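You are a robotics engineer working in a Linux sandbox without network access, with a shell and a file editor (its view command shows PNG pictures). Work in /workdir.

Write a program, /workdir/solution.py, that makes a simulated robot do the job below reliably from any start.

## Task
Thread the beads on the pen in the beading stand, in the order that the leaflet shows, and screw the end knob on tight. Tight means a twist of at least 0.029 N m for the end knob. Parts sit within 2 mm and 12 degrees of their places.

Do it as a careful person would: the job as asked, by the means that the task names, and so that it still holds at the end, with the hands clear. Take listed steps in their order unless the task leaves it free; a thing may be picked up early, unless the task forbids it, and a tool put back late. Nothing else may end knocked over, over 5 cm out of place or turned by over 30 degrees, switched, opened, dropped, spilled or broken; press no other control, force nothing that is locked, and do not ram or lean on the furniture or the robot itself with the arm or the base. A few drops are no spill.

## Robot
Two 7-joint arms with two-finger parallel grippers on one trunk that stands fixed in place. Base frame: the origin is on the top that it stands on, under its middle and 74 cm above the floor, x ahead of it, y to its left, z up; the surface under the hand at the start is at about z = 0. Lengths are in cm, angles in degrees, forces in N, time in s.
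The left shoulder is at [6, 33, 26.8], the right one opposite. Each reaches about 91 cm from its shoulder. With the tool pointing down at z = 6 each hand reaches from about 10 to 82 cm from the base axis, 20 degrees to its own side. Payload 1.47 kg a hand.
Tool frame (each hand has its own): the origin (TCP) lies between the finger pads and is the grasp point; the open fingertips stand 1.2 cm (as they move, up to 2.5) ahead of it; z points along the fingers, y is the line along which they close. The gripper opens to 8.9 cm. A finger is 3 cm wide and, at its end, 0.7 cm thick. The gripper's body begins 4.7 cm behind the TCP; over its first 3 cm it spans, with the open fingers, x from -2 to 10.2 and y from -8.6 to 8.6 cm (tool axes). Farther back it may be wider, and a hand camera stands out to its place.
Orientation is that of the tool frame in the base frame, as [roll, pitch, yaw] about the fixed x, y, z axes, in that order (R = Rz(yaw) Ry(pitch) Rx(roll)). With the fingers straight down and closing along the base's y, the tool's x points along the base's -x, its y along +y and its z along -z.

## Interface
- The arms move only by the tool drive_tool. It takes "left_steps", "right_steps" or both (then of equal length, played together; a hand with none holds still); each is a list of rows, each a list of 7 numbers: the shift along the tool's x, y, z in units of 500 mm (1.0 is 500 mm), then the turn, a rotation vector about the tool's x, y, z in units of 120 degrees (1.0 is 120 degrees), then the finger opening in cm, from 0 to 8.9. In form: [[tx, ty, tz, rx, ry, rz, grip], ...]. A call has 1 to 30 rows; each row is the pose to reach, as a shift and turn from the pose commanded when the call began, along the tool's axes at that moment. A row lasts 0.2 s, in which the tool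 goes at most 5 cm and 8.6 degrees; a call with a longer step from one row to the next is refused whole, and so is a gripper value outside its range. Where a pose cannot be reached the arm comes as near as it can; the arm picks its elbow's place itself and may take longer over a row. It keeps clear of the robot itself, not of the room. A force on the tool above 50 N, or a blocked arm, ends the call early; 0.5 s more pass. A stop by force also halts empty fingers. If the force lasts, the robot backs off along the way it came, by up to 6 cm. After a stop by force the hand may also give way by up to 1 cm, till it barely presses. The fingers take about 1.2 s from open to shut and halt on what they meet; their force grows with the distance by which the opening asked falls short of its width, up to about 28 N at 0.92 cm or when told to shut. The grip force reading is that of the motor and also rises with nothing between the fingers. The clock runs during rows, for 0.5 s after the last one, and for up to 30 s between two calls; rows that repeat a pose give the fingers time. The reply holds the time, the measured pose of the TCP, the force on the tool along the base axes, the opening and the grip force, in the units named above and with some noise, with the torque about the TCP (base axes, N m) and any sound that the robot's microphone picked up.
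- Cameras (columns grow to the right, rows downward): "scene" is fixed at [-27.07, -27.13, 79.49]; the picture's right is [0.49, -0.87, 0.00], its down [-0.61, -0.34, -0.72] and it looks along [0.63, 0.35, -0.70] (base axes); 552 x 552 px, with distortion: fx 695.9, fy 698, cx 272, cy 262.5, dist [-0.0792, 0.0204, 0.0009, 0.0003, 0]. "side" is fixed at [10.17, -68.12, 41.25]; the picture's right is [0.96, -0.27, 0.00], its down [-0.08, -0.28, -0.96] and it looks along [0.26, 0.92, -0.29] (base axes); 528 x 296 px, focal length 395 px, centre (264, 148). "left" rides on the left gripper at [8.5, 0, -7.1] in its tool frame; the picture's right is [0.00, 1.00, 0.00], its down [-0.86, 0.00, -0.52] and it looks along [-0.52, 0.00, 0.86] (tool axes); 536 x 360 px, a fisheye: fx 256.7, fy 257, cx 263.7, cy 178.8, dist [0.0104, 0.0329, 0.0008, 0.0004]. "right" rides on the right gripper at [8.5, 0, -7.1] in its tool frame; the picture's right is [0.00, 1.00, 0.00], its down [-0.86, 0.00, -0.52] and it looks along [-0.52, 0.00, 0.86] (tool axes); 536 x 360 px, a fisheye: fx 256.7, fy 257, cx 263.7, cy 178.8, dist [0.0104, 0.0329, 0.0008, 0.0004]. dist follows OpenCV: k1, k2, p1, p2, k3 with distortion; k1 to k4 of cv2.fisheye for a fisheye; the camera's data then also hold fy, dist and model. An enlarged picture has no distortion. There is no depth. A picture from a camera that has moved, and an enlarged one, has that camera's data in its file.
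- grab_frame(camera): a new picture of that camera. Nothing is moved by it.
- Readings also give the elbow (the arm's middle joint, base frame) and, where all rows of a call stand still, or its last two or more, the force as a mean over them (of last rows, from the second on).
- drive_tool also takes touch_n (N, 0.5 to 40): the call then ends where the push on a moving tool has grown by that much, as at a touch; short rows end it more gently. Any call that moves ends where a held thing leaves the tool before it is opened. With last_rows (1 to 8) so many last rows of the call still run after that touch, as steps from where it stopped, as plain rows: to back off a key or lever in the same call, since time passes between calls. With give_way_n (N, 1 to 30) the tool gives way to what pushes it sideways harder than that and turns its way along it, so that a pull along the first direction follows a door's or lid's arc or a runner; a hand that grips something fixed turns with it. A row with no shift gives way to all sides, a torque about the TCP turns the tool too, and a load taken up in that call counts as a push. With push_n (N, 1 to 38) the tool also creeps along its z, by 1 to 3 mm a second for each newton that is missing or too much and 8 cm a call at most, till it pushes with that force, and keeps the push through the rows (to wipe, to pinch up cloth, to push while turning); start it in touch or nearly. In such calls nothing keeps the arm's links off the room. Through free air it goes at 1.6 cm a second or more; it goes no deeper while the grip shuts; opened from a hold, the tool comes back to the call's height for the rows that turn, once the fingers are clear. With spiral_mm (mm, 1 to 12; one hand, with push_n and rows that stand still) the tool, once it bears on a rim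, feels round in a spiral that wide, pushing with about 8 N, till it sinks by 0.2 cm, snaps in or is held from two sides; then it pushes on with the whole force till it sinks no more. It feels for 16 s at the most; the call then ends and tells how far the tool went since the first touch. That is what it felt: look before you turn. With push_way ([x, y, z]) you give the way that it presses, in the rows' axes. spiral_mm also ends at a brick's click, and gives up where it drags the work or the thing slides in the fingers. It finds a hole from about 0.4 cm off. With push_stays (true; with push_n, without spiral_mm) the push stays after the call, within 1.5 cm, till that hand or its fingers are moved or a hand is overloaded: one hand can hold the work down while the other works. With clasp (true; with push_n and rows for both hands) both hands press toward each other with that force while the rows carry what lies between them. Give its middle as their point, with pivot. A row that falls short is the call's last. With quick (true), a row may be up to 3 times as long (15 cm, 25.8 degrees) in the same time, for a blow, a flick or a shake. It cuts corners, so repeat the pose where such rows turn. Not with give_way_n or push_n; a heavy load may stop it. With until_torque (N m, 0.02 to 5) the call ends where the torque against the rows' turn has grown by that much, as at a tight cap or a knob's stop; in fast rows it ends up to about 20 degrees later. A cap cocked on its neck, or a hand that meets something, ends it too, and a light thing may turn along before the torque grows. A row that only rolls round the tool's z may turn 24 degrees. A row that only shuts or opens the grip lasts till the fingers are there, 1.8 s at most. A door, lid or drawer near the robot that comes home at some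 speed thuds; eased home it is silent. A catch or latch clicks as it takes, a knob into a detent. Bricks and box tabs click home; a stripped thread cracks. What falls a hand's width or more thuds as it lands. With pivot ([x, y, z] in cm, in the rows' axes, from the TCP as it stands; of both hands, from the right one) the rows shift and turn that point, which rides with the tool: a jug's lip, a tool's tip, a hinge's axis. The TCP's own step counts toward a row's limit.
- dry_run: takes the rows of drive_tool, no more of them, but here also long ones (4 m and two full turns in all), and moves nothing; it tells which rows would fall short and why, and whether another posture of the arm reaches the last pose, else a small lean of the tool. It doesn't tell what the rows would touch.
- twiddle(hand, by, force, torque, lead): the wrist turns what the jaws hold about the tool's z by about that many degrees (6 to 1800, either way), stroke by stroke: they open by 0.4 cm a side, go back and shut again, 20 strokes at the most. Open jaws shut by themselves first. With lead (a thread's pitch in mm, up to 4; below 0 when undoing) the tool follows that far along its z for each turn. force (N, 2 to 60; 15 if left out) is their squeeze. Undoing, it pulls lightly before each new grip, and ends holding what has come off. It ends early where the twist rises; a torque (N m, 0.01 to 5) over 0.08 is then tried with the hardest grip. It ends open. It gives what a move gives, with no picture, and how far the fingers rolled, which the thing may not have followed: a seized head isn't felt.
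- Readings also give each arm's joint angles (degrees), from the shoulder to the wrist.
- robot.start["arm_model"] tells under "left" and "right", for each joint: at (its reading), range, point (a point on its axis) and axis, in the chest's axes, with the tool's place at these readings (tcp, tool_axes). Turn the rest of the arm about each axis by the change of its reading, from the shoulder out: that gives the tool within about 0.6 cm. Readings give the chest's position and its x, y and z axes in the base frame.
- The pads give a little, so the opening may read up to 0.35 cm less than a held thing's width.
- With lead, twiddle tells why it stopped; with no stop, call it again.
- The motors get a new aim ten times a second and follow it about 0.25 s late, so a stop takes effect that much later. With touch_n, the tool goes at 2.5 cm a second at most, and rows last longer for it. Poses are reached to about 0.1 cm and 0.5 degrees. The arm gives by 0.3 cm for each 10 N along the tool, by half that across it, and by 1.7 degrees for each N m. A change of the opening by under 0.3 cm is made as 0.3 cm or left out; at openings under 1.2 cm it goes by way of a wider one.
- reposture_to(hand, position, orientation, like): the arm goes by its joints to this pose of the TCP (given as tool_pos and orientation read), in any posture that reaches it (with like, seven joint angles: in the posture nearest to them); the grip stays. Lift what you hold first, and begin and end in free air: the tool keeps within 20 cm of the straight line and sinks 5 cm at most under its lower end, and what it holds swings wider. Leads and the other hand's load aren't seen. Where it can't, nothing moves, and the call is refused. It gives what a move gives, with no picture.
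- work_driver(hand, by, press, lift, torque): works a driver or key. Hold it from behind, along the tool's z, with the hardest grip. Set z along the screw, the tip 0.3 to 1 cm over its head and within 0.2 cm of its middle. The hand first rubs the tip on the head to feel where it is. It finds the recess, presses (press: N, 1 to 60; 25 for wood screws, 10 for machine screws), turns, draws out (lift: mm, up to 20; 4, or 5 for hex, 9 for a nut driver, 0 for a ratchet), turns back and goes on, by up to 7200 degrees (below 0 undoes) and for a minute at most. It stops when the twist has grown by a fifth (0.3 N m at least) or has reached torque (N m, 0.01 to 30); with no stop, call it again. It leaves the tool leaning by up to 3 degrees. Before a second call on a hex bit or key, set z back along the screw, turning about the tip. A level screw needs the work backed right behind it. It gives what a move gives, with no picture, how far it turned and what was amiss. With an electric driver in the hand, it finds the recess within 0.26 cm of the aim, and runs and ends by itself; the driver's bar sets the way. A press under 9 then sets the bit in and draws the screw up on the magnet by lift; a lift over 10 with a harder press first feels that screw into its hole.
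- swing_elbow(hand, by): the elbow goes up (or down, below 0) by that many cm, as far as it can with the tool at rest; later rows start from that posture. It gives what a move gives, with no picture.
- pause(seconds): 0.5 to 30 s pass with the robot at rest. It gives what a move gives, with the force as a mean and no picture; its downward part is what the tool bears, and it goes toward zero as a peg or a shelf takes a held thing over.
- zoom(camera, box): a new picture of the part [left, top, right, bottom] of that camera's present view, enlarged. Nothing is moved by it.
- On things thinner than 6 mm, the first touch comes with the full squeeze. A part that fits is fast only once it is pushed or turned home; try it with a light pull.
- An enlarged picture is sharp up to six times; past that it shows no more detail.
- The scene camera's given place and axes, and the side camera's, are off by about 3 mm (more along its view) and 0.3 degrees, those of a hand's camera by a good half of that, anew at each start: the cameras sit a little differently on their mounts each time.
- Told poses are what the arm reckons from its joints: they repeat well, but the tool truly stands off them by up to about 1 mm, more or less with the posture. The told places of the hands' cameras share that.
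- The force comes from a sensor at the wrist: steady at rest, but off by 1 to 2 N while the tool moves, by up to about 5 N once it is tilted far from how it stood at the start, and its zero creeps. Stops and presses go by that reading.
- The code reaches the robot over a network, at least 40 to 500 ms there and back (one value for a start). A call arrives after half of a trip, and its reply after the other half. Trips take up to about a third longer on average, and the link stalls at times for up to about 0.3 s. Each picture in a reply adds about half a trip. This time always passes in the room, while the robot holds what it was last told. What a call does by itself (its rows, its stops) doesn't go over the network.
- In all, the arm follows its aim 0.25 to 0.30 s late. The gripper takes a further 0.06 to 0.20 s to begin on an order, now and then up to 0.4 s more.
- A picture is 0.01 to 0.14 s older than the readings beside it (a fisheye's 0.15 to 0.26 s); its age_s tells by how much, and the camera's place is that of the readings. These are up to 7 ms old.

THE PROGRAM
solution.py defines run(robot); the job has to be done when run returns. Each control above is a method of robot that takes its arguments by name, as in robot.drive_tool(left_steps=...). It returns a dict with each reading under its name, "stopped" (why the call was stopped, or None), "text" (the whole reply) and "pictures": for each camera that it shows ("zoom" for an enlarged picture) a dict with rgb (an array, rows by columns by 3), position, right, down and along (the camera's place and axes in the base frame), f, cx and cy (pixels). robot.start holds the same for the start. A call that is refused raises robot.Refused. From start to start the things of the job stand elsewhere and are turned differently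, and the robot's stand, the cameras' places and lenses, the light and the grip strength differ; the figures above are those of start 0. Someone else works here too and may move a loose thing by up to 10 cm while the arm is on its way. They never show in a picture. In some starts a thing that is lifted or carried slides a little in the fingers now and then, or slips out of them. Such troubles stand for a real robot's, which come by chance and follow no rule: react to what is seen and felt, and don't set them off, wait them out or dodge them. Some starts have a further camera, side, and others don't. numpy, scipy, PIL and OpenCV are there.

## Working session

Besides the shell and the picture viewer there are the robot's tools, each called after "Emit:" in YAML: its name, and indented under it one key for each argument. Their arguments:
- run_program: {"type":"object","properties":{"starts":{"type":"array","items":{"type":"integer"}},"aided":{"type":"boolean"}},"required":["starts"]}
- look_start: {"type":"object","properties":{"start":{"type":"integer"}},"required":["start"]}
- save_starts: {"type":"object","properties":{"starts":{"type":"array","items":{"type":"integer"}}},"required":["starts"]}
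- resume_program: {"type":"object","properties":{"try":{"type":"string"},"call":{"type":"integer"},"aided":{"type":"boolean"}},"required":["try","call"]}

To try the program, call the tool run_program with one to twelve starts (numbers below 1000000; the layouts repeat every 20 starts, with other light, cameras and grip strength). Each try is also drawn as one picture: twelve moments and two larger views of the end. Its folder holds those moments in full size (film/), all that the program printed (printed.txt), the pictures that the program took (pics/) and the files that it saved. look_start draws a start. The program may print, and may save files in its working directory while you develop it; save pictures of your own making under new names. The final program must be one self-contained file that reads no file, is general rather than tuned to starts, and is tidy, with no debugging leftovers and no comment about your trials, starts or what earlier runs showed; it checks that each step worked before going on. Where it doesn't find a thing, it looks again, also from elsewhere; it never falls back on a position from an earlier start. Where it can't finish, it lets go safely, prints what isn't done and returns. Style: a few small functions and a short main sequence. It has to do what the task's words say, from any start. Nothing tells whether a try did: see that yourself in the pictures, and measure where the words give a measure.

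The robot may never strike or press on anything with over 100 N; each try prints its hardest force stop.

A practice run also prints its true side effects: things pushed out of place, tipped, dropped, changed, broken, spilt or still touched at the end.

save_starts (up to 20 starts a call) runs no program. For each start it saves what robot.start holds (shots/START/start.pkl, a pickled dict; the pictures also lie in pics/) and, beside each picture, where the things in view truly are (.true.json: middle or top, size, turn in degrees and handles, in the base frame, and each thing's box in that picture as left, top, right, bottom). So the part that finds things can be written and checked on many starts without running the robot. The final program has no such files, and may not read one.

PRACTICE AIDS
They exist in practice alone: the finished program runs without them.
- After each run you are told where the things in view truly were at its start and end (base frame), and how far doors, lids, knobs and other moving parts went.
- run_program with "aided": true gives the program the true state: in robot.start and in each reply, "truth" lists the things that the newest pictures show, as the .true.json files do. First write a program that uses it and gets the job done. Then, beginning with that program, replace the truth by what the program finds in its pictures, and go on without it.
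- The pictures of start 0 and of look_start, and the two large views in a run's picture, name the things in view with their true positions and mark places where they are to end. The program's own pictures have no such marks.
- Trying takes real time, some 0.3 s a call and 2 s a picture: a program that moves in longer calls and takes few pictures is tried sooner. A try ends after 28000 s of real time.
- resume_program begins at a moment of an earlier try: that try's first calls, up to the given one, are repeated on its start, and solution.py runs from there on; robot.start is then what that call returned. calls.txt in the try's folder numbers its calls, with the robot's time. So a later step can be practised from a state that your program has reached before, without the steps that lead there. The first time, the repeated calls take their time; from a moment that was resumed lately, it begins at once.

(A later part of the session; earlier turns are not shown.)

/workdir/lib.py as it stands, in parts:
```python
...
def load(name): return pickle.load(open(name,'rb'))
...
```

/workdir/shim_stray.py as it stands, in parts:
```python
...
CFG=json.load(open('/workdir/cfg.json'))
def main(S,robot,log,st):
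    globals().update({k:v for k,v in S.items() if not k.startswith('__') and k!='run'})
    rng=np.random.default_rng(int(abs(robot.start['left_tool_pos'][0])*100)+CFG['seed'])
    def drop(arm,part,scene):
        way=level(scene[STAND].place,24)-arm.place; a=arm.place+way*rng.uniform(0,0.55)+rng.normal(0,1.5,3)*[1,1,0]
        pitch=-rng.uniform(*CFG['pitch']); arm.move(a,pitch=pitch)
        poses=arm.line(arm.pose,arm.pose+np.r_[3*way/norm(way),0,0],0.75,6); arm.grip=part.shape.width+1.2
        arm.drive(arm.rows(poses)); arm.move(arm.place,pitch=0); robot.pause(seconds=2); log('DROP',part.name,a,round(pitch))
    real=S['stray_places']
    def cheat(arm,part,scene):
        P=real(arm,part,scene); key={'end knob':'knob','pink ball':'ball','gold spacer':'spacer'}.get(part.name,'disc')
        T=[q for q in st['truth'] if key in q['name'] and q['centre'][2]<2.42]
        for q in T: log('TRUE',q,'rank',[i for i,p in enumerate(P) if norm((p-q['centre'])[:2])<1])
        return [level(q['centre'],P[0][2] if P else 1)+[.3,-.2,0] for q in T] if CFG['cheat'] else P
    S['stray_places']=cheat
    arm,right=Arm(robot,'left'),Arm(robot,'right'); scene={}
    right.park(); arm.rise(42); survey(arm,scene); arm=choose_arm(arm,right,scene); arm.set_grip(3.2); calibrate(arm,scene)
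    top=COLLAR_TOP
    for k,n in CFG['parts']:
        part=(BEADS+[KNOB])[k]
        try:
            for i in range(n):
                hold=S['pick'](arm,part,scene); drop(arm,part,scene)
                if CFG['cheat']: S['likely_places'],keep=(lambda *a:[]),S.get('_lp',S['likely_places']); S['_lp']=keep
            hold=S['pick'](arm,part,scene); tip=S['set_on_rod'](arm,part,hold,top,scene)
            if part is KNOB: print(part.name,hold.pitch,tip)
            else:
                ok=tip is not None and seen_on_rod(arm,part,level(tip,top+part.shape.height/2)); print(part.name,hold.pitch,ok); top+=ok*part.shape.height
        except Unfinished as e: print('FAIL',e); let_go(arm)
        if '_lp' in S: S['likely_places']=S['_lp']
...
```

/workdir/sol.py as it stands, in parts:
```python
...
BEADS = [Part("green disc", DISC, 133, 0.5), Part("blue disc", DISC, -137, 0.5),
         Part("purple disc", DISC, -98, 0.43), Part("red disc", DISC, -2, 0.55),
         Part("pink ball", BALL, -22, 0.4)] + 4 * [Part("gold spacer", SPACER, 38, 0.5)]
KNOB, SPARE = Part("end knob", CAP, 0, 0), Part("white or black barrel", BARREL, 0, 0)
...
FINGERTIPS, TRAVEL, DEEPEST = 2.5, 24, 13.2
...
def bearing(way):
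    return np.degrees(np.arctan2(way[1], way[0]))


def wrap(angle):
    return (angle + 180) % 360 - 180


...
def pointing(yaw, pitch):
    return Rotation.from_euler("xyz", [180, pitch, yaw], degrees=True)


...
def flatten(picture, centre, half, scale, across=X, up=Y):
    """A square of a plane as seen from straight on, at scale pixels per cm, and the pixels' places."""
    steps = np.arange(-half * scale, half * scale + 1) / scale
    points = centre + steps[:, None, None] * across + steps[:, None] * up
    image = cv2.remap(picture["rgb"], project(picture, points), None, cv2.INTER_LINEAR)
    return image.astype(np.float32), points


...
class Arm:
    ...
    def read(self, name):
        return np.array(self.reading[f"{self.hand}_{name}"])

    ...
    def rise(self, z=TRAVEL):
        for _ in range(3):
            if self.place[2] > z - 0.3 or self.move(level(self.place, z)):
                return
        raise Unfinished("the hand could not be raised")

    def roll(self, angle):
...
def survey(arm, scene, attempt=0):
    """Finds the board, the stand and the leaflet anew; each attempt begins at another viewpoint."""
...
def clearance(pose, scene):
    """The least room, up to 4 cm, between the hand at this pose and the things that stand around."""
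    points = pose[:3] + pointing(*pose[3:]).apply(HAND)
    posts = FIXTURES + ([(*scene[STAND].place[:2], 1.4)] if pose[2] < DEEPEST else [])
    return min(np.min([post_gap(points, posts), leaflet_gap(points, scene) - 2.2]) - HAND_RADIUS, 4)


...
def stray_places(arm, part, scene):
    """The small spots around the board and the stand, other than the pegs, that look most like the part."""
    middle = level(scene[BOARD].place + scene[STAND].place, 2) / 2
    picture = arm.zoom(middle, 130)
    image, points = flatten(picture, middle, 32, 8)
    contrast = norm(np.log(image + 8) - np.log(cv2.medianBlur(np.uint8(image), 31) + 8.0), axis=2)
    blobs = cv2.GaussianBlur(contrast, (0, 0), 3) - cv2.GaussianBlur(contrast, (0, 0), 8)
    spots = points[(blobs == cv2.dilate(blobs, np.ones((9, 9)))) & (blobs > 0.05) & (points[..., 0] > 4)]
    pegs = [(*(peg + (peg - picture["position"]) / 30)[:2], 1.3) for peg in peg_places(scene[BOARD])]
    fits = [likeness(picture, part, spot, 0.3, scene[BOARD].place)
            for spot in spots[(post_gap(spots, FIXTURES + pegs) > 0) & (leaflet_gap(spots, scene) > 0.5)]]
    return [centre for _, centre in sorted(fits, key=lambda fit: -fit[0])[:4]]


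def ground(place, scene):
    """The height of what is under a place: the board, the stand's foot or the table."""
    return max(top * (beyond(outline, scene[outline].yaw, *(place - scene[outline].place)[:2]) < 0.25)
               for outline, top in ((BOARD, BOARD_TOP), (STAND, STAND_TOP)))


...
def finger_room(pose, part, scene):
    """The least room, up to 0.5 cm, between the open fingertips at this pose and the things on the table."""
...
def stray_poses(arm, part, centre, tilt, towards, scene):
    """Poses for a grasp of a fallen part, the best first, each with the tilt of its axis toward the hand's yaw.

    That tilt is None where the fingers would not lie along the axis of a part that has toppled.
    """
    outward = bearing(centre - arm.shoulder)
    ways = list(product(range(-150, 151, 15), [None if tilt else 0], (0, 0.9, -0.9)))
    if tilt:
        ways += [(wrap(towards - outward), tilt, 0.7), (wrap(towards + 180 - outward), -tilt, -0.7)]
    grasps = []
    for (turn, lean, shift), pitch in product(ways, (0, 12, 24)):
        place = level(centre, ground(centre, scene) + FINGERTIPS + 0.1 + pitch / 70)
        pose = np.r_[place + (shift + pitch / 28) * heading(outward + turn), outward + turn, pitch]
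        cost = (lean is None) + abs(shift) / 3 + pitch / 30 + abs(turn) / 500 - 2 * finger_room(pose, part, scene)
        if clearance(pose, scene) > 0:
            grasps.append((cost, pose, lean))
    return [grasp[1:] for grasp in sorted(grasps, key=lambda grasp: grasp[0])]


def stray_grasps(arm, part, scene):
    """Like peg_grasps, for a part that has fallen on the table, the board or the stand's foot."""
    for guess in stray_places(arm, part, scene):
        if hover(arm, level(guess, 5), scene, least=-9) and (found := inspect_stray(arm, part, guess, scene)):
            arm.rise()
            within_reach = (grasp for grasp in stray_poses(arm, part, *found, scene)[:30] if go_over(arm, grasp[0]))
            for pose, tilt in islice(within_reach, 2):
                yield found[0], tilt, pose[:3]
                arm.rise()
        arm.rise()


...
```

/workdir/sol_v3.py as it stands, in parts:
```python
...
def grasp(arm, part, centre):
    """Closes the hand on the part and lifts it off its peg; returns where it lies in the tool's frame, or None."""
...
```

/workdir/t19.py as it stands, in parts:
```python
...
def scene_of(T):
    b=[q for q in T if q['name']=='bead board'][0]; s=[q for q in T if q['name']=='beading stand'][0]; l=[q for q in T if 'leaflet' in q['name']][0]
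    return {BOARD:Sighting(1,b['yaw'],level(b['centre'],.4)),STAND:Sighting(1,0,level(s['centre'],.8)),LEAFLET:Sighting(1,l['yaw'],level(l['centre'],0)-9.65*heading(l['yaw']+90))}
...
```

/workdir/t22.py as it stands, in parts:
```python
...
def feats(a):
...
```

```bash
cd /workdir; cat > t24.py <<'E'
from t22 import *
E
sed -i 's/^jobs=\[\]/jobs=[]/' t22.py; cat > t24.py <<'E'
from t19 import *
import t22
d='runs/030_start213'; ims=[]
S=scene_of(sum([load(g)['truth'] for g in sorted(glob.glob(d+'/z/*survey.pkl'))],[]))
for f in sorted(glob.glob(d+'/z/*stray_places.pkl'))[:4]:
    c=load(f); _,r=t22.feats((f,S,[[28.6,8.4,1.7]])); print(f,r[r[:,0]>0][:,1:]); 
    k=r[:,1]-2*np.maximum(r[:,4],.13)-9*((r[:,5]<1.3)|(r[:,6]<0)|(r[:,7]<.5)); print(r[np.argsort(-k)[:5]])
    ims.append(cv2.resize(np.uint8(flatten(c,np.array([27,8,1.]),12,16)[0]),(450,450)))
cv2.imwrite('v/a.jpg',np.hstack(ims)[:,:,::-1])
E
python3 t24.py
```

```text
runs/030_start213/z/023_stray_places.pkl [[  0.54   0.30   0.21   0.03   1.31  21.93  11.24   0.01  28.50   8.41]]
[[ 1.00  0.54  0.30  0.21  0.03  1.31 21.93 11.24  0.01 28.50  8.41]
 [ 0.00  0.29  0.07  0.07  0.11 20.42  3.39 28.84  0.11 11.21 23.81]
 [ 0.00  0.29  0.08  0.13  0.04 13.80  9.85 22.40  0.11 17.89 20.05]
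 [ 0.00  0.33  0.20  0.34  0.16 11.84 13.19 19.31  0.02 20.40 18.95]
 [ 0.00  0.25  0.69  0.32  0.10 19.77  9.70 34.61 -0.03  5.87 15.73]]
runs/030_start213/z/039_stray_places.pkl [[ 0.43  0.19  0.19  0.03  1.06 21.96 11.16 -0.01 28.67  8.57]]
[[ 0.00  0.28  0.19  0.12  0.09 16.80  6.70 27.82 -0.04 12.58 20.39]
 [ 0.00  0.22  0.66  0.42  0.07  1.31 22.37  9.76 -0.02 30.09  2.33]
 [ 0.00  0.21  0.07  0.14  0.13 24.26 26.04  0.50  0.11 38.86 31.19]
 [ 0.00  0.20  0.11  0.24  0.06  8.52 15.68 20.04 -0.01 19.98 15.37]
 [ 0.00  0.20  0.11  0.14  0.12 10.63 14.13 23.17  0.04 16.34 15.06]]
runs/030_start213/z/057_stray_places.pkl []
[[  0.00   0.59   0.44   0.49   0.05  11.03  14.19  18.78  -0.05  21.04  17.87]
 [  0.00   0.24   0.54   0.30   0.12  11.56   8.42  27.38   0.09  12.55  -9.82]
 [  0.00   0.23   0.66   0.34   0.12  18.88   1.25  34.35   0.09   5.30   6.24]
 [  0.00   0.20   0.25   0.22   0.08   3.34  25.18   7.97   0.05  32.63 -14.95]
 [  0.00   0.21   0.48   0.22   0.14  17.08   8.29  33.02   0.12   7.05 -17.78]]
runs/030_start213/z/075_stray_places.pkl [[ 0.56  0.27  0.19  0.03  1.24 21.94 11.20 -0.00 28.48  8.46]]
[[ 0.00  0.38  0.30  0.27  0.02 14.06  9.69 22.74  0.11 17.53 20.24]
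 [ 0.00  0.28  0.04  0.11  0.13 16.19  7.70 24.47  0.12 15.58 21.65]
 [ 0.00  0.27  0.06  0.06  0.10 18.08  2.07 34.83  0.12  5.79  7.39]
 [ 0.00  0.27  0.30  0.30  0.12  9.20 16.73 16.81 -0.06 22.76 16.83]
 [ 0.00  0.25  0.77  0.38  0.11  9.89 11.80 24.39  0.08 15.17 11.73]]
```

View /workdir/v/a.jpg

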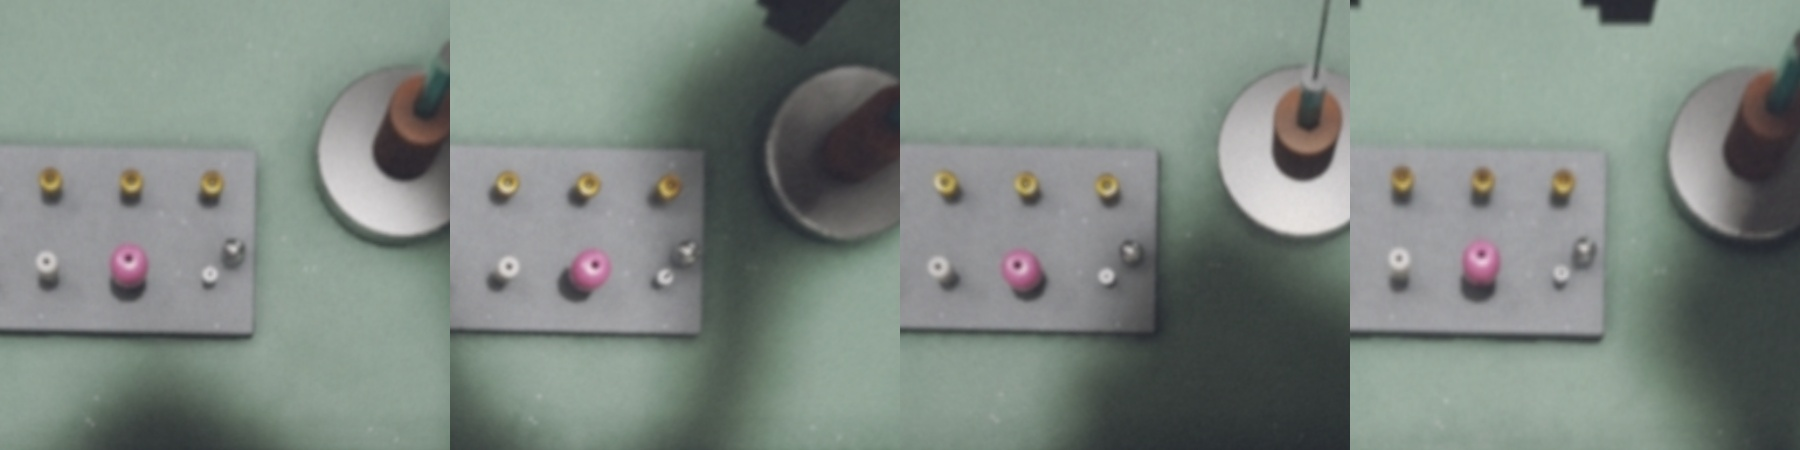

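```bash
cd /workdir; python3 - <<'E'
s=open('sol.py').read()
def rep(a,b):
    global s
    assert s.count(a)==1,(s.count(a),a); s=s.replace(a,b)
def between(a,b,new):
    global s
    i=s.index(a); j=s.index(b,i); s=s[:i]+new+s[j:]
rep('''/ 30)[:2], 1.3) for peg''','''/ 25)[:2], 0.8) for peg''')
between('    outward = bearing(centre - arm.shoulder)\n    ways','def stray_grasps(','''    outward, grasps = bearing(centre - arm.shoulder), []
    ways = list(product(range(-150, 151, 15), [None if tilt else 0], (0, 0.9, -0.9)))
    if tilt:
        ways += [(wrap(towards - outward), tilt, -0.7), (wrap(towards + 180 - outward), -tilt, 0.7)]
    for (turn, lean, x), pitch in product(ways, (0, 12, 24)):
        depth = centre[2] - ground(centre, scene) - 0.1 - (1.5 - x) * np.radians(pitch)
        pose = np.r_[centre - pointing(outward + turn, pitch).apply([x, 0, FINGERTIPS - depth]), outward + turn, pitch]
        if depth > 0.12 and clearance(pose, scene) > 0:
            cost = (lean is None) + abs(x) / 3 + pitch / 30 + abs(turn) / 500 - 2 * finger_room(pose, part, scene)
            grasps.append((cost, pose, lean))
    return [grasp[1:] for grasp in sorted(grasps, key=lambda grasp: grasp[0])]


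''')
open('sol.py','w').write(s)
s=open('shim_stray.py').read()
s=s.replace('''            hold=S['pick'](arm,part,scene); tip=S['set_on_rod'](arm,part,hold,top,scene)
''','''            for _ in range(3):
                hold=S['pick'](arm,part,scene); tip=S['set_on_rod'](arm,part,hold,top,scene)
                if tip is not None: break
                print('retry',hold)
''')
s=s.replace("    real=S['stray_places']\n","""    real=S['stray_places']; lp=S['likely_places']
    def nopegs(arm,part,scene):
        P=lp(arm,part,scene); return [] if st.get('dropped') and CFG.get('nopegs') and part is not KNOB else P
    S['likely_places']=nopegs
""").replace("log('DROP',","st['dropped']=1; log('DROP',").replace("        part=(BEADS+[KNOB])[k]\n","        part=(BEADS+[KNOB])[k]; st['dropped']=0\n")
open('shim_stray.py','w').write(s)
E
echo '{"seed":1,"pitch":[35,55],"cheat":false,"nopegs":true,"parts":[[0,1],[5,1],[4,1],[9,1]]}' > cfg.json; cp shim_stray.py solution.py
```

```text
(no output)
```

Emit:
run_program:
  starts: [209,210,211,213,214,205]
  aided: true

```text
start 209: the program ran to its end; ended at 1283 s after 658 calls; force stops 0; side effects: none; picture: runs/031_start209/film.png
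truly, at the start (base frame, cm): beadable pen middle [18.0, 17.5, 9.2], turned -90.0 degrees; disc bead middle [22.0, -5.5, 2.6], turned 97.0 degrees; spacer bead middle [16.0, 6.5, 2.5], turned 97.0 degrees; disc bead middle [17.9, -10.2, 2.6], turned 97.0 degrees; spacer bead middle [16.5, 2.3, 2.5], turned 97.0 degrees; glitter ball bead middle [21.1, 2.8, 3.1], turned 97.0 degrees; spacer bead middle [17.0, -1.9, 2.5], turned 97.0 degrees; disc bead middle [23.0, -13.9, 2.6], turned 97.0 degrees; spacer bead middle [17.4, -6.0, 2.5], turned 97.0 degrees; disc bead middle [18.4, -14.4, 2.6], turned 97.0 degrees; end knob middle [20.6, 7.0, 2.9], turned 97.0 degrees; beading leaflet middle [46.3, 5.4, 13.3], turned -97.0 degrees; barrel bead middle [21.5, -1.3, 2.9], turned 97.0 degrees; folded purple t-shirt middle [38.0, -33.0, 3.1], turned -89.0 degrees; barrel bead middle [22.5, -9.7, 2.9], turned 97.0 degrees; beading stand middle [18.0, 17.5, 2.6], turned -90.0 degrees
truly, at the end (base frame, cm): beadable pen middle [18.0, 17.4, 9.2], turned -90.0 degrees; disc bead middle [18.0, 17.3, 9.8], turned -88.0 degrees; spacer bead middle [18.0, 17.3, 10.4], turned 44.0 degrees; disc bead middle [18.1, -10.3, 2.6], turned 97.0 degrees; spacer bead middle [16.6, 2.2, 2.5], turned 97.0 degrees; glitter ball bead middle [37.2, 49.4, 1.0], turned 76.0 degrees; spacer bead middle [17.1, -1.9, 2.5], turned 97.0 degrees; disc bead middle [23.2, -13.9, 2.6], turned 97.0 degrees; spacer bead middle [17.6, -6.1, 2.5], turned 97.0 degrees; disc bead middle [18.7, -14.5, 2.6], turned 93.0 degrees; end knob middle [18.0, 17.1, 17.3], turned -106.0 degrees; beading stand middle [18.0, 17.5, 2.6], turned -90.0 degrees; barrel bead middle [21.6, -1.4, 2.9], turned 97.0 degrees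; bead board middle [19.6, -3.7, 1.3], turned -83.0 degrees; beading leaflet middle [46.3, 5.4, 13.3], turned -97.0 degrees; barrel bead middle [22.6, -9.7, 2.9], turned 97.0 degrees
green disc 0.0 True
gold spacer 0.0 True
FAIL the pink ball could not be picked up
end knob -90.0 [18.03 17.12 17.  ]

start 210: the program ran to its end; ended at 1998 s after 993 calls; force stops 0; side effects: none; picture: runs/031_start210/film.png
truly, at the start (base frame, cm): beadable pen middle [28.0, 12.5, 9.2], turned -90.0 degrees; disc bead middle [27.7, -8.4, 2.6], turned 122.0 degrees; spacer bead middle [17.1, -0.2, 2.5], turned 122.0 degrees; disc bead middle [26.1, -14.4, 2.6], turned 122.0 degrees; spacer bead middle [19.4, -3.7, 2.5], turned 122.0 degrees; glitter ball bead middle [23.2, -1.3, 3.1], turned 122.0 degrees; spacer bead middle [21.6, -7.3, 2.5], turned 122.0 degrees; disc bead middle [32.2, -15.5, 2.6], turned 122.0 degrees; spacer bead middle [23.8, -10.8, 2.5], turned 122.0 degrees; disc bead middle [28.3, -17.9, 2.6], turned 122.0 degrees; end knob middle [21.0, 2.3, 2.9], turned 122.0 degrees; beading leaflet middle [54.0, 15.9, 13.3], turned -75.0 degrees; folded purple t-shirt middle [48.0, -37.9, 3.1], turned -89.0 degrees; barrel bead middle [30.0, -11.9, 2.9], turned 122.0 degrees; barrel bead middle [25.5, -4.8, 2.9], turned 122.0 degrees; beading stand middle [28.0, 12.5, 2.6], turned -90.0 degrees
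truly, at the end (base frame, cm): beadable pen middle [28.0, 12.5, 9.2], turned -90.0 degrees; disc bead middle [27.9, 12.5, 9.8], turned 13.0 degrees; spacer bead middle [16.5, 3.6, 0.3], turned 125.0 degrees; disc bead middle [25.8, -14.0, 2.6], turned 126.0 degrees; spacer bead middle [19.2, -3.4, 2.5], turned 122.0 degrees; glitter ball bead middle [1.7, 27.1, 0.9], turned -101.0 degrees; spacer bead middle [32.5, 15.7, 0.3], turned 57.0 degrees; disc bead middle [31.9, -15.2, 2.6], turned 122.0 degrees; spacer bead middle [23.6, -10.5, 2.5], turned 122.0 degrees; disc bead middle [28.1, -17.5, 2.6], turned 129.0 degrees; end knob middle [27.7, 10.1, 2.0], turned 87.0 degrees; barrel bead middle [25.3, -4.5, 2.9], turned 116.0 degrees; barrel bead middle [29.7, -11.6, 2.9], turned 122.0 degrees; bead board middle [24.4, -7.5, 1.3], turned -58.0 degrees; beading stand middle [28.0, 12.5, 2.6], turned -90.0 degrees; beading leaflet middle [54.0, 15.9, 13.3], turned -75.0 degrees
green disc 0.0 True
retry Hold(centre=array([0.94, 0.03, 2.35]), pitch=np.float64(0.0))
gold spacer 0.0 False
FAIL the pink ball could not be picked up
FAIL the end knob could not be picked up

start 211: the program ran to its end; ended at 1031 s after 660 calls; force stops 0; side effects: none; picture: runs/031_start211/film.png
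truly, at the start (base frame, cm): beadable pen middle [28.0, 17.5, 9.2], turned -90.0 degrees; disc bead middle [25.3, -8.1, 2.6], turned 92.0 degrees; spacer bead middle [20.3, 4.3, 2.5], turned 92.0 degrees; disc bead middle [20.8, -12.5, 2.6], turned 92.0 degrees; spacer bead middle [20.4, 0.1, 2.5], turned 92.0 degrees; glitter ball bead middle [25.0, 0.3, 3.1], turned 92.0 degrees; spacer bead middle [20.6, -4.1, 2.5], turned 92.0 degrees; disc bead middle [25.6, -16.5, 2.6], turned 92.0 degrees; spacer bead middle [20.7, -8.3, 2.5], turned 92.0 degrees; disc bead middle [21.0, -16.7, 2.6], turned 92.0 degrees; end knob middle [24.9, 4.5, 2.9], turned 92.0 degrees; beading leaflet middle [54.0, 14.4, 13.3], turned -70.0 degrees; barrel bead middle [25.4, -12.3, 2.9], turned 92.0 degrees; beading stand middle [28.0, 17.5, 2.6], turned -90.0 degrees; barrel bead middle [25.2, -3.9, 2.9], turned 92.0 degrees; folded purple t-shirt middle [48.0, -32.9, 3.1], turned -89.0 degrees
truly, at the end (base frame, cm): beadable pen middle [28.0, 17.5, 9.2], turned -90.0 degrees; disc bead middle [28.0, 17.6, 9.8], turned 27.0 degrees; spacer bead middle [20.4, 4.4, 2.5], turned 91.0 degrees; disc bead middle [20.6, -12.4, 2.6], turned 87.0 degrees; spacer bead middle [20.4, 0.2, 2.5], turned 91.0 degrees; glitter ball bead middle [28.0, 17.5, 11.1], turned 73.0 degrees; spacer bead middle [38.0, 2.6, 0.6], turned 130.0 degrees; disc bead middle [25.3, -16.6, 2.6], turned 93.0 degrees; spacer bead middle [21.6, -6.6, 1.3], turned -99.0 degrees; disc bead middle [33.4, 17.4, 0.4], turned -23.0 degrees; end knob middle [31.6, -14.2, 0.6], turned 118.0 degrees; beading stand middle [28.0, 17.5, 2.6], turned -90.0 degrees; beading leaflet middle [54.0, 14.4, 13.3], turned -70.0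 degrees; barrel bead middle [25.1, -3.9, 2.9], turned 91.0 degrees; bead board middle [22.8, -6.1, 1.3], turned -89.0 degrees; barrel bead middle [25.2, -12.4, 2.9], turned 91.0 degrees
green disc 0.0 True
gold spacer 0.0 False
retry Hold(centre=array([0.06, 0.01, 1.67]), pitch=np.float64(0.0))
retry Hold(centre=array([ 0.03, -0.04,  1.65]), pitch=np.float64(0.0))
pink ball 90.0 True
end knob 0.0 [28.05 17.51 17.  ]

start 213: the program ran to its end; ended at 1443 s after 694 calls; force stops 0; side effects: none; picture: runs/031_start213/film.png
truly, at the start (base frame, cm): beadable pen middle [23.0, 17.5, 9.2], turned -90.0 degrees; disc bead middle [29.7, -5.4, 2.6], turned 89.0 degrees; spacer bead middle [25.4, 7.3, 2.5], turned 89.0 degrees; disc bead middle [25.1, -9.5, 2.6], turned 89.0 degrees; spacer bead middle [25.3, 3.1, 2.5], turned 89.0 degrees; glitter ball bead middle [29.9, 3.0, 3.1], turned 89.0 degrees; spacer bead middle [25.2, -1.1, 2.5], turned 89.0 degrees; disc bead middle [29.6, -13.8, 2.6], turned 89.0 degrees; spacer bead middle [25.1, -5.3, 2.5], turned 89.0 degrees; disc bead middle [25.0, -13.7, 2.6], turned 89.0 degrees; end knob middle [30.0, 7.2, 2.9], turned 89.0 degrees; beading leaflet middle [49.1, 13.5, 13.3], turned -89.0 degrees; barrel bead middle [29.8, -1.2, 2.9], turned 89.0 degrees; beading stand middle [23.0, 17.5, 2.6], turned -90.0 degrees; bead board middle [27.5, -3.2, 1.3], turned -91.0 degrees; barrel bead middle [29.7, -9.6, 2.9], turned 89.0 degrees
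truly, at the end (base frame, cm): beadable pen middle [22.9, 17.7, 9.2], turned -92.0 degrees; disc bead middle [23.0, 17.7, 9.8], turned 5.0 degrees; spacer bead middle [25.5, 7.3, 2.5], turned 89.0 degrees; disc bead middle [25.2, -9.4, 2.6], turned 89.0 degrees; glitter ball bead middle [22.9, 17.7, 11.1], turned 97.0 degrees; spacer bead middle [28.0, 16.2, 0.3], turned 78.0 degrees; disc bead middle [29.7, -13.7, 2.6], turned 89.0 degrees; spacer bead middle [25.3, -5.2, 2.5], turned 89.0 degrees; disc bead middle [25.1, -13.6, 2.6], turned 89.0 degrees; beading stand middle [23.0, 17.7, 2.6], turned -91.0 degrees; barrel bead middle [30.0, -1.1, 2.9], turned 88.0 degrees; beading leaflet middle [49.1, 13.5, 13.3], turned -89.0 degrees; bead board middle [27.6, -3.2, 1.3], turned -91.0 degrees; barrel bead middle [29.8, -9.5, 2.9], turned 89.0 degrees
green disc 0.0 True
gold spacer 90.0 False
pink ball -70.0 True
end knob 90.0 [22.98 17.82 17.  ]

start 214: the program ran to its end; ended at 1344 s after 693 calls; force stops 0; side effects: none; picture: runs/031_start214/film.png
truly, at the start (base frame, cm): beadable pen middle [23.0, 7.5, 9.2], turned -90.0 degrees; disc bead middle [28.8, -16.2, 2.6], turned 69.0 degrees; spacer bead middle [29.0, -2.8, 2.5], turned 69.0 degrees; disc bead middle [23.1, -18.5, 2.6], turned 69.0 degrees; spacer bead middle [27.5, -6.7, 2.5], turned 69.0 degrees; glitter ball bead middle [31.8, -8.3, 3.1], turned 69.0 degrees; spacer bead middle [26.0, -10.6, 2.5], turned 69.0 degrees; disc bead middle [25.9, -24.0, 2.6], turned 69.0 degrees; spacer bead middle [24.5, -14.6, 2.5], turned 69.0 degrees; disc bead middle [21.6, -22.4, 2.6], turned 69.0 degrees; end knob middle [33.3, -4.4, 2.9], turned 69.0 degrees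; folded purple t-shirt middle [43.0, -43.0, 3.1], turned -89.0 degrees; folded purple t-shirt middle [44.0, -42.6, 1.0], turned -91.0 degrees; beading leaflet middle [52.1, -0.2, 13.3], turned -79.0 degrees; barrel bead middle [30.3, -12.2, 2.9], turned 69.0 degrees; barrel bead middle [27.4, -20.1, 2.9], turned 69.0 degrees
truly, at the end (base frame, cm): beadable pen middle [23.0, 7.5, 9.2], turned -90.0 degrees; disc bead middle [26.4, -13.3, 1.4], turned -164.0 degrees; disc bead middle [23.1, -18.5, 2.6], turned 70.0 degrees; spacer bead middle [27.5, -6.7, 2.5], turned 69.0 degrees; glitter ball bead middle [23.0, 7.5, 10.8], turned -120.0 degrees; spacer bead middle [25.9, -10.6, 2.5], turned 85.0 degrees; disc bead middle [25.9, -24.0, 2.6], turned 70.0 degrees; spacer bead middle [24.5, -14.5, 2.5], turned 70.0 degrees; disc bead middle [21.6, -22.4, 2.6], turned 70.0 degrees; end knob middle [23.0, 7.5, 17.4], turned 55.0 degrees; beading stand middle [23.0, 7.5, 2.6], turned -90.0 degrees; barrel bead middle [30.3, -12.2, 2.9], turned 70.0 degrees; bead board middle [27.4, -13.4, 1.3], turned -110.0 degrees; beading leaflet middle [52.1, -0.2, 13.3], turned -79.0 degrees; barrel bead middle [27.4, -20.1, 2.9], turned 70.0 degrees
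FAIL the green disc could not be picked up
gold spacer 0.0 True
pink ball 0.0 True
end knob 90.0 [22.96  7.16 17.  ]

start 205: the program ran to its end; ended at 1546 s after 990 calls; force stops 0; side effects: none; picture: runs/031_start205/film.png
truly, at the start (base frame, cm): beadable pen middle [18.0, 27.5, 9.2], turned -90.0 degrees; disc bead middle [24.7, 2.2, 2.6], turned 76.0 degrees; spacer bead middle [23.3, 15.5, 2.5], turned 76.0 degrees; disc bead middle [19.2, -0.8, 2.6], turned 76.0 degrees; spacer bead middle [22.3, 11.4, 2.5], turned 76.0 degrees; glitter ball bead middle [26.7, 10.3, 3.1], turned 76.0 degrees; spacer bead middle [21.2, 7.4, 2.5], turned 76.0 degrees; disc bead middle [22.6, -6.0, 2.6], turned 76.0 degrees; spacer bead middle [20.2, 3.3, 2.5], turned 76.0 degrees; disc bead middle [18.1, -4.8, 2.6], turned 76.0 degrees; end knob middle [27.8, 14.4, 2.9], turned 76.0 degrees; beading leaflet middle [42.7, 28.9, 13.3], turned -90.0 degrees; barrel bead middle [25.7, 6.2, 2.9], turned 76.0 degrees; folded purple t-shirt middle [38.0, -23.0, 3.1], turned -89.0 degrees; barrel bead middle [23.6, -1.9, 2.9], turned 76.0 degrees; beading stand middle [18.0, 27.5, 2.6], turned -90.0 degrees
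truly, at the end (base frame, cm): beadable pen middle [18.0, 27.5, 9.2], turned -91.0 degrees; disc bead middle [17.0, 5.4, 0.4], turned -39.0 degrees; spacer bead middle [15.3, 12.2, 0.6], turned -130.0 degrees; disc bead middle [19.3, -0.7, 2.6], turned 75.0 degrees; spacer bead middle [22.5, 11.5, 2.5], turned 81.0 degrees; glitter ball bead middle [22.7, 22.9, 0.9], turned 30.0 degrees; spacer bead middle [21.4, 7.4, 2.5], turned 75.0 degrees; disc bead middle [22.7, -5.9, 2.6], turned 75.0 degrees; spacer bead middle [20.4, 3.4, 2.5], turned 75.0 degrees; disc bead middle [18.2, -4.7, 2.6], turned 75.0 degrees; end knob middle [18.0, 27.5, 17.4], turned 177.0 degrees; beading stand middle [18.0, 27.5, 2.6], turned -90.0 degrees; beading leaflet middle [42.7, 28.9, 13.3], turned -90.0 degrees; barrel bead middle [25.9, 6.3, 2.9], turned 75.0 degrees; bead board middle [23.1, 4.8, 1.3], turned -105.0 degrees; barrel bead middle [23.7, -1.9, 2.9], turned 75.0 degrees
retry Hold(centre=array([0.83, 0.01, 2.24]), pitch=np.float64(0.0))
retry Hold(centre=array([0.87, 0.03, 2.23]), pitch=np.float64(0.0))
retry Hold(centre=array([0.94, 0.02, 2.25]), pitch=np.float64(0.0))
green disc 0.0 False
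retry Hold(centre=array([-0.66, -0.01,  2.04]), pitch=np.float64(-90.0))
retry Hold(centre=array([-0.71, -0.01,  1.99]), pitch=np.float64(-90.0))
retry Hold(centre=array([-0.69,  0.02,  1.97]), pitch=np.float64(-90.0))
gold spacer -90.0 False
retry Hold(centre=array([-0.68, -0.01,  1.63]), pitch=np.float64(-70.0))
retry Hold(centre=array([-0.69,  0.06,  1.66]), pitch=np.float64(-70.0))
retry Hold(centre=array([-0.67,  0.03,  1.58]), pitch=np.float64(-70.0))
pink ball -70.0 False
end knob 90.0 [18.   27.48 17.  ]
```

```bash
cd /workdir; cat > ev.py <<'E'
import sys,re,glob
for f in sorted(glob.glob(sys.argv[1]+'/log.txt')):
    print('==',f); last=None
    for n,l in enumerate(open(f),1):
        l=l.strip(); o=None
        if l.startswith('DROP'): o=l
        elif l.startswith('TRUE'): m=re.search(r"'centre': (\[.*?\]).*'tilt': (\d+).*rank (.*)",l); o=f' T{m[1]} t{m[2]} r{m[3]}'
        elif l.startswith('inspect_stray') and 'None' not in l: o=' found '+l.split('=')[1]
        elif l.startswith(('lower_on_rod','seen_in_hand','seen_on_rod','put_aside','pick ')): o=' '+l.split()[0]+' '+l.split('=')[-1]
        elif l.startswith('hover') and l.endswith('False') and '17.' in l: o=' '+l
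        elif l.startswith('PRINT') and 'retry' not in l: o=l
        elif 'STOP' in l: o=' STOP '+' '.join(re.search(r'\[.*?\] \[.*?\]',l)[0].split())+' '+re.search(r'F \[.*?\]',l)[0]+' '+l.split('): ')[-1][:22]
        elif 'SOUND' in l: o=' SOUND'
        if o and o!=last: print(n,re.sub(r' +',' ',o)); last=o
E
python3 ev.py 'runs/031_start205' | head -70
```

```text
== runs/031_start205/log.txt
85  pick ([-0.03 0.06 1.35] 0.000)
87  SOUND
90 DROP green disc [21.45 10.9 23.99] -41
111  T[17.1, 5.0, 0.4] t0 r[0]
122  found ([17.22 4.98 0.38] 0 0)
127  STOP [16.4, 5.18, 3.51] [179.9, 0.0, -16.8] F [-0.1, -1.2, 1.5] the force on the tool 
134  STOP [16.88, 5.14, 3.77] [179.9, 11.7, -16.3] F [0.8, 0.6, 0.9] the force on the tool 
208  found ([27.95 14.32 1.38] 0 0)
243  T[17.1, 5.0, 0.4] t0 r[0]
254  found ([17.16 5. 0.38] 0 0)
263  pick ([0.83 0.01 2.24] 0.000)
279  seen_in_hand [0.84 0.03 2.24]
282  lower_on_rod False
298  seen_in_hand [0.85 0.03 2.24]
301  lower_on_rod False
317  seen_in_hand [0.85 0.01 2.24]
320  lower_on_rod False
336  seen_in_hand [0.85 0.03 2.24]
339  lower_on_rod False
355  seen_in_hand [0.84 0.01 2.24]
358  lower_on_rod False
374  seen_in_hand [0.85 0. 2.24]
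377  lower_on_rod False
393  seen_in_hand [0.83 0.04 2.24]
395  STOP [17.55, 27.73, 19.58] [179.8, -0.2, -26.8] F [-0.1, -0.3, 0.5] the force on the tool 
396  lower_on_rod False
426  T[17.0, 5.1, 0.4] t0 r[0]
437  found ([17.21 5.21 0.38] 0 0)
446  pick ([0.87 0.03 2.23] 0.000)
462  seen_in_hand [0.88 0.03 2.23]
465  lower_on_rod False
481  seen_in_hand [0.87 0.01 2.23]
484  lower_on_rod False
500  seen_in_hand [0.88 0.03 2.23]
503  lower_on_rod False
519  seen_in_hand [ 0.87 -0.02 2.23]
522  lower_on_rod False
538  seen_in_hand [ 0.88 -0. 2.23]
541  lower_on_rod False
557  seen_in_hand [0.88 0.01 2.23]
560  lower_on_rod False
576  seen_in_hand [0.86 0.01 2.23]
578  STOP [17.53, 27.7, 19.55] [179.7, -0.1, -26.5] F [0.2, -0.4, 0.4] the force on the tool 
579  lower_on_rod False
609  T[17.1, 5.2, 0.4] t0 r[0]
620  found ([17.22 5.27 0.38] 0 0)
629  pick ([0.94 0.02 2.25] 0.000)
645  seen_in_hand [0.95 0.07 2.25]
648  lower_on_rod False
664  seen_in_hand [0.96 0.02 2.25]
667  lower_on_rod False
683  seen_in_hand [ 0.96 -0.01 2.25]
686  lower_on_rod False
702  seen_in_hand [0.95 0.02 2.25]
705  lower_on_rod False
721  seen_in_hand [0.95 0.01 2.25]
724  lower_on_rod False
740  seen_in_hand [ 0.95 -0.01 2.25]
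743  lower_on_rod False
759  seen_in_hand [ 0.96 -0. 2.25]
761  STOP [17.74, 27.83, 19.6] [-179.9, -0.1, -26.3] F [0.5, -0.4, 0.5] the force on the tool 
762  lower_on_rod False
772 PRINT green disc 0.0 False
800  pick ([-0. 0.04 1.56] 0.000)
802  SOUND
805 DROP gold spacer [20.05 20.46 23.99] -49
826  T[21.4, 22.6, 0.6] t90 r[0]
837  found ([21.47 22.48 0.58] 90 160)
854  put_aside None
```

```bash
cd /workdir; sed -n '123,135p;276,284p' runs/031_start205/log.txt | cut -c1-200; python3 ev.py 'runs/031_start205' | sed -n '70,400p' | uniq -f1 | awk '!/lower_on_rod False|seen_in_hand/ || c++%8==0' | head -60
```

```text
    #73 drive r t111.4 [17.65, 5.12, 24.0] [-179.7, -0.1, 42.8] F [-0.2, -0.1, -0.2] Tz -0.01 op 2.35 j [ 62 -14  10 130   3  64  28]  
    #75 drive r t114.5 [16.45, 5.21, 23.97] [179.9, 0.1, -16.3] F [0.1, -0.1, -0.2] Tz 0.0 op 2.35 j [ 58 -15  15 130   4  65  87]  
  go_over  [ 16.36   5.24   2.6  -16.46   0.  ] = True
    #76 drive r t122.7 [16.3, 5.23, 5.66] [179.9, 0.1, -16.2] F [0.0, 0.0, 0.0] Tz 0.0 op 2.35 j [ 57   5  18 144  -3  32  93]  
    #77 drive r t124.7 [16.4, 5.18, 3.51] [179.9, 0.0, -16.8] F [-0.1, -1.2, 1.5] Tz -0.02 op 2.31 j [ 57   9  17 144  -5  28  96] STOP stopped in row 7 (right hand): the force on the tool changed by 
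    #78 drive r t126.8 [16.29, 5.17, 24.06] [-180.0, -0.2, -16.7] F [0.1, -0.2, -0.2] Tz 0.0 op 2.35 j [ 55 -16  18 130   5  65  87]  
      dry right hand would fall short: row 4, 5, 6, 7, 8 (row 4: the arm would meet the robot's body; short by 0.0 cm and 47.0 degrees; another posture of the arm reaches
  go_over  [ 16.36   5.24   2.6  163.54   0.  ] = False
    #81 drive r t128.6 [16.92, 5.15, 23.95] [-179.8, 12.1, -16.3] F [-0.2, 0.2, -0.2] Tz 0.0 op 2.35 j [ 54 -14  12 130  16  66  76]  
  go_over  [ 16.85   5.09   2.86 -16.46  12.  ] = True
    #82 drive r t136.7 [16.79, 5.05, 5.9] [-179.8, 12.0, -16.3] F [-0.5, -0.1, 0.0] Tz -0.01 op 2.35 j [ 55   5  15 143  19  34  70]  
    #83 drive r t138.7 [16.88, 5.14, 3.77] [179.9, 11.7, -16.3] F [0.8, 0.6, 0.9] Tz -0.01 op 2.35 j [ 55   9  15 143  19  30  70] STOP stopped in row 7 (right hand): the force on the tool changed by 
    #84 drive r t140.8 [16.92, 5.09, 24.0] [179.8, 12.0, -16.4] F [-0.2, 0.0, -0.3] Tz -0.01 op 2.35 j [ 52 -14  14 129  17  67  75]  
  find_tip  9.350  = [18.04 27.46 17.  ]
    pic z/030_seen_in_hand ([19.05 26.99 21.76] 40)
  fit_shape () ROD [19.05 26.99 21.76] (0.700 0.700 0) = (0.616 [19.07 26.96 21.76])
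  seen_in_hand  green disc ([0.83 0.01 2.24] 0.000) = [0.84 0.03 2.24]
    #170 drive r t257.4 [17.34, 27.81, 20.36] [179.7, 0.0, -26.9] F [-0.1, -0.4, -0.1] Tz 0.01 op 1.43 j [ 59  34  29  78 -16  72 116]  
    #171 drive r t258.3 [17.34, 27.81, 20.4] [179.8, 0.1, -26.9] F [0.0, -0.2, -0.1] Tz 0.01 op 1.43 j [ 59  34  29  78 -16  72 116]  
  lower_on_rod  green disc [0.84 0.03 2.24] [18.04 27.46 17.  ] 9.350 = False
    #172 drive r t259.4 [17.27, 27.82, 24.05] [-179.8, -0.3, -26.4] F [-0.1, -0.2, -0.4] Tz 0.01 op 1.43 j [ 60  33  29  74 -16  77 115]  
    #174 drive r t260.6 [18.35, 27.29, 23.95] [179.7, 0.1, -26.3] F [0.0, -0.2, -0.1] Tz 0.01 op 1.43 j [ 58  32  29  75 -15  77 113]  
854  put_aside None
874  T[15.2, 12.0, 0.6] t90 r[0]
885  found ([15.29 12.09 0.58] 90 140)
894  pick ([-0.66 -0.01 2.04] -90.000)
910  seen_in_hand [-0.62 -0.01 2.04]
923  hover [18.09 27.45 17. ] -90.000 = False
952  T[15.2, 12.1, 0.6] t90 r[0]
963  found ([15.32 12.11 0.58] 90 140)
972  pick ([-0.71 -0.01 1.99] -90.000)
1001  hover [18.05 27.46 17. ] -90.000 = False
1030  T[15.2, 12.2, 0.6] t90 r[0]
1041  found ([15.36 12.21 0.58] 90 140)
1050  pick ([-0.69 0.02 1.97] -90.000)
1079  hover [18.08 27.46 17. ] -90.000 = False
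1088 PRINT gold spacer -90.0 False
1116  pick ([-0.02 -0.02 0.88] 0.000)
1118  SOUND
1121 DROP pink ball [24.33 16.56 24. ] -45
1142  T[24.1, 23.6, 0.9] t70 r[0]
1153  found ([24.16 23.48 1. ] 70 300)
1162  pick ([-0.68 -0.01 1.63] -70.000)
1199  hover [18.05 27.45 17. ] -70.000 = False
1228  T[24.0, 23.5, 0.9] t70 r[0]
1239  found ([24.07 23.42 1. ] 70 300)
1248  pick ([-0.69 0.06 1.66] -70.000)
1285  hover [18.07 27.45 17. ] -70.000 = False
1314  T[23.9, 23.6, 0.9] t70 r[]
1337  found ([24.01 23.45 1. ] 70 300)
1346  pick ([-0.67 0.03 1.58] -70.000)
1383  hover [18.06 27.46 17. ] -70.000 = False
1392 PRINT pink ball -70.0 False
1420  pick ([-0.06 -0. 1.55] 0.000)
1422  SOUND
1425 DROP end knob [24.82 18.68 23.98] -36
1479  T[26.0, 23.6, 0.6] t90 r[2]
1514  found ([26.11 23.52 0.64] 90 210)
1519  STOP [26.13, 23.56, 4.36] [-179.9, -0.1, 100.7] F [0.0, -0.4, -0.1] the force on the tool 
1524  STOP [26.13, 23.49, 4.06] [179.9, 0.0, 25.3] F [0.0, -0.6, -0.4] the force on the tool 
1609  T[26.0, 23.6, 0.6] t90 r[0]
1620  found ([26.09 23.55 0.64] 90 200)
1629  pick ([0.66 0.05 1.98] 90.000)
1650  STOP [18.58, 25.69, 17.96] [-16.1, 90.0, 93.0] F [-0.3, 0.3, 1.0] the force on the tool 
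1656  lower_on_rod True
1663 PRINT end knob 90.0 [18. 27.48 17. ]
```

```bash
cd /workdir; sed -n '911,923p' runs/031_start205/log.txt | cut -c1-180; sed -n '1640,1657p' runs/031_start205/log.txt | cut -c1-180
```

```text
      dry right hand would fall short: row 1, 2, 3, 4, 5, 6, 7 (row 1: the arm would meet the other arm; short by 0.0 cm and 10.0 degrees; another posture of the arm reac
  go_over  [ 18.09  27.45  17.    93.69 -90.  ] = False
      dry right hand would fall short: row 1, 2, 3, 4, 5, 6, 7 (row 1: the arm would meet the other arm; short by 0.0 cm and 11.0 degrees; another posture of the arm reac
  go_over  [ 18.09  27.45  17.   108.69 -90.  ] = False
      dry right hand would fall short: row 2, 3, 4, 5, 6, 7 (row 2: the arm would meet the other arm; short by 0.1 cm and 54.0 degrees; another posture of the arm reaches
  go_over  [ 18.09  27.45  17.   123.69 -90.  ] = False
      dry right hand would fall short: row 1, 2, 3, 4, 5, 6, 7 (row 1: the arm would meet the other arm; short by 0.0 cm and 9.0 degrees; another posture of the arm reach
  go_over  [ 18.09  27.45  17.    78.69 -90.  ] = False
      dry right hand would fall short: row 4, 5, 6, 7, 8, 9 (row 4: the arm would meet the other arm; short by 0.0 cm and 171.0 degrees; no clear posture reaches the last
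  go_over  [ 18.09  27.45  17.   243.69 -90.  ] = False
      dry right hand would fall short: row 4, 5, 6, 7, 8, 9 (row 4: the arm would meet the other arm; short by 0.0 cm and 180.0 degrees; no clear posture reaches the last
  go_over  [ 18.09  27.45  17.   228.69 -90.  ] = False
  hover  [18.09 27.45 17.  ]  -90.000 = False
  fit_shape () ROD [18.   27.48 16.83] (0.060 0.060 0) = (0.624 [18.02 27.46 16.83])
  fit_shape () ROD [18.   27.48 16.83] (0.060 0.060 0) = (0.705 [17.98 27.48 16.83])
  find_tip  9.350  = [18.   27.48 17.  ]
    pic z/207_seen_in_hand ([18.93 26.98 22.01] 40)
  fit_shape () ROD [18.93 26.98 22.01] (0.700 0.700 0) = (0.313 [19.02 27.03 22.01])
  seen_in_hand  end knob ([0.66 0.05 1.98] 90.000) = [ 0.67 -0.04  1.98]
    #980 drive r t1530.5 [17.99, 27.52, 24.02] [-146.3, 90.0, -37.7] F [-0.6, -0.4, 0.1] Tz -0.18 op 1.21 j [ 18  25  51 126 125  51  17]  
  go_over  [ 18.    27.48  17.   -71.23  90.  ] = True
  hover  [18.   27.48 17.  ]  90.000 = True
    #981 drive r t1533.5 [18.6, 25.59, 19.02] [-113.4, 90.0, -4.8] F [-0.7, -0.2, 0.2] Tz -0.19 op 1.21 j [ 18  30  48 128 123  55  11]  
    #982 drive r t1535.3 [18.58, 25.69, 17.96] [-16.1, 90.0, 93.0] F [-0.3, 0.3, 1.0] Tz -0.14 op 1.21 j [ 18  33  47 127 122  55  10] STOP stopped in row 6 (right hand): the force
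    pic z/208_pen_follows ([18.   27.48 14.5 ] 45)
    #984 drive r t1537.2 [18.63, 25.67, 18.76] [-0.8, 90.0, 108.3] F [-0.6, 0.1, 0.0] Tz -0.17 op 1.21 j [ 18  31  47 128 122  55  11]  
    pic z/209_pen_follows ([18.   27.48 14.5 ] 45)
    #986 drive r t1538.8 [18.57, 25.67, 17.98] [149.6, 90.0, -101.8] F [-0.5, 0.1, 0.3] Tz -0.19 op 1.21 j [ 18  32  47 128 123  55   9]  
  pen_follows  [18.   27.48 17.  ] = True
  lower_on_rod  end knob [ 0.67 -0.04  1.98] [18.   27.48 17.  ] 9.350 = True
    #987 drive r t1540.1 [18.57, 25.67, 17.97] [153.2, 90.0, -98.3] F [-0.7, 0.1, 0.3] Tz -0.17 op 2.44 j [ 18  32  47 128 123  55   9]  
```

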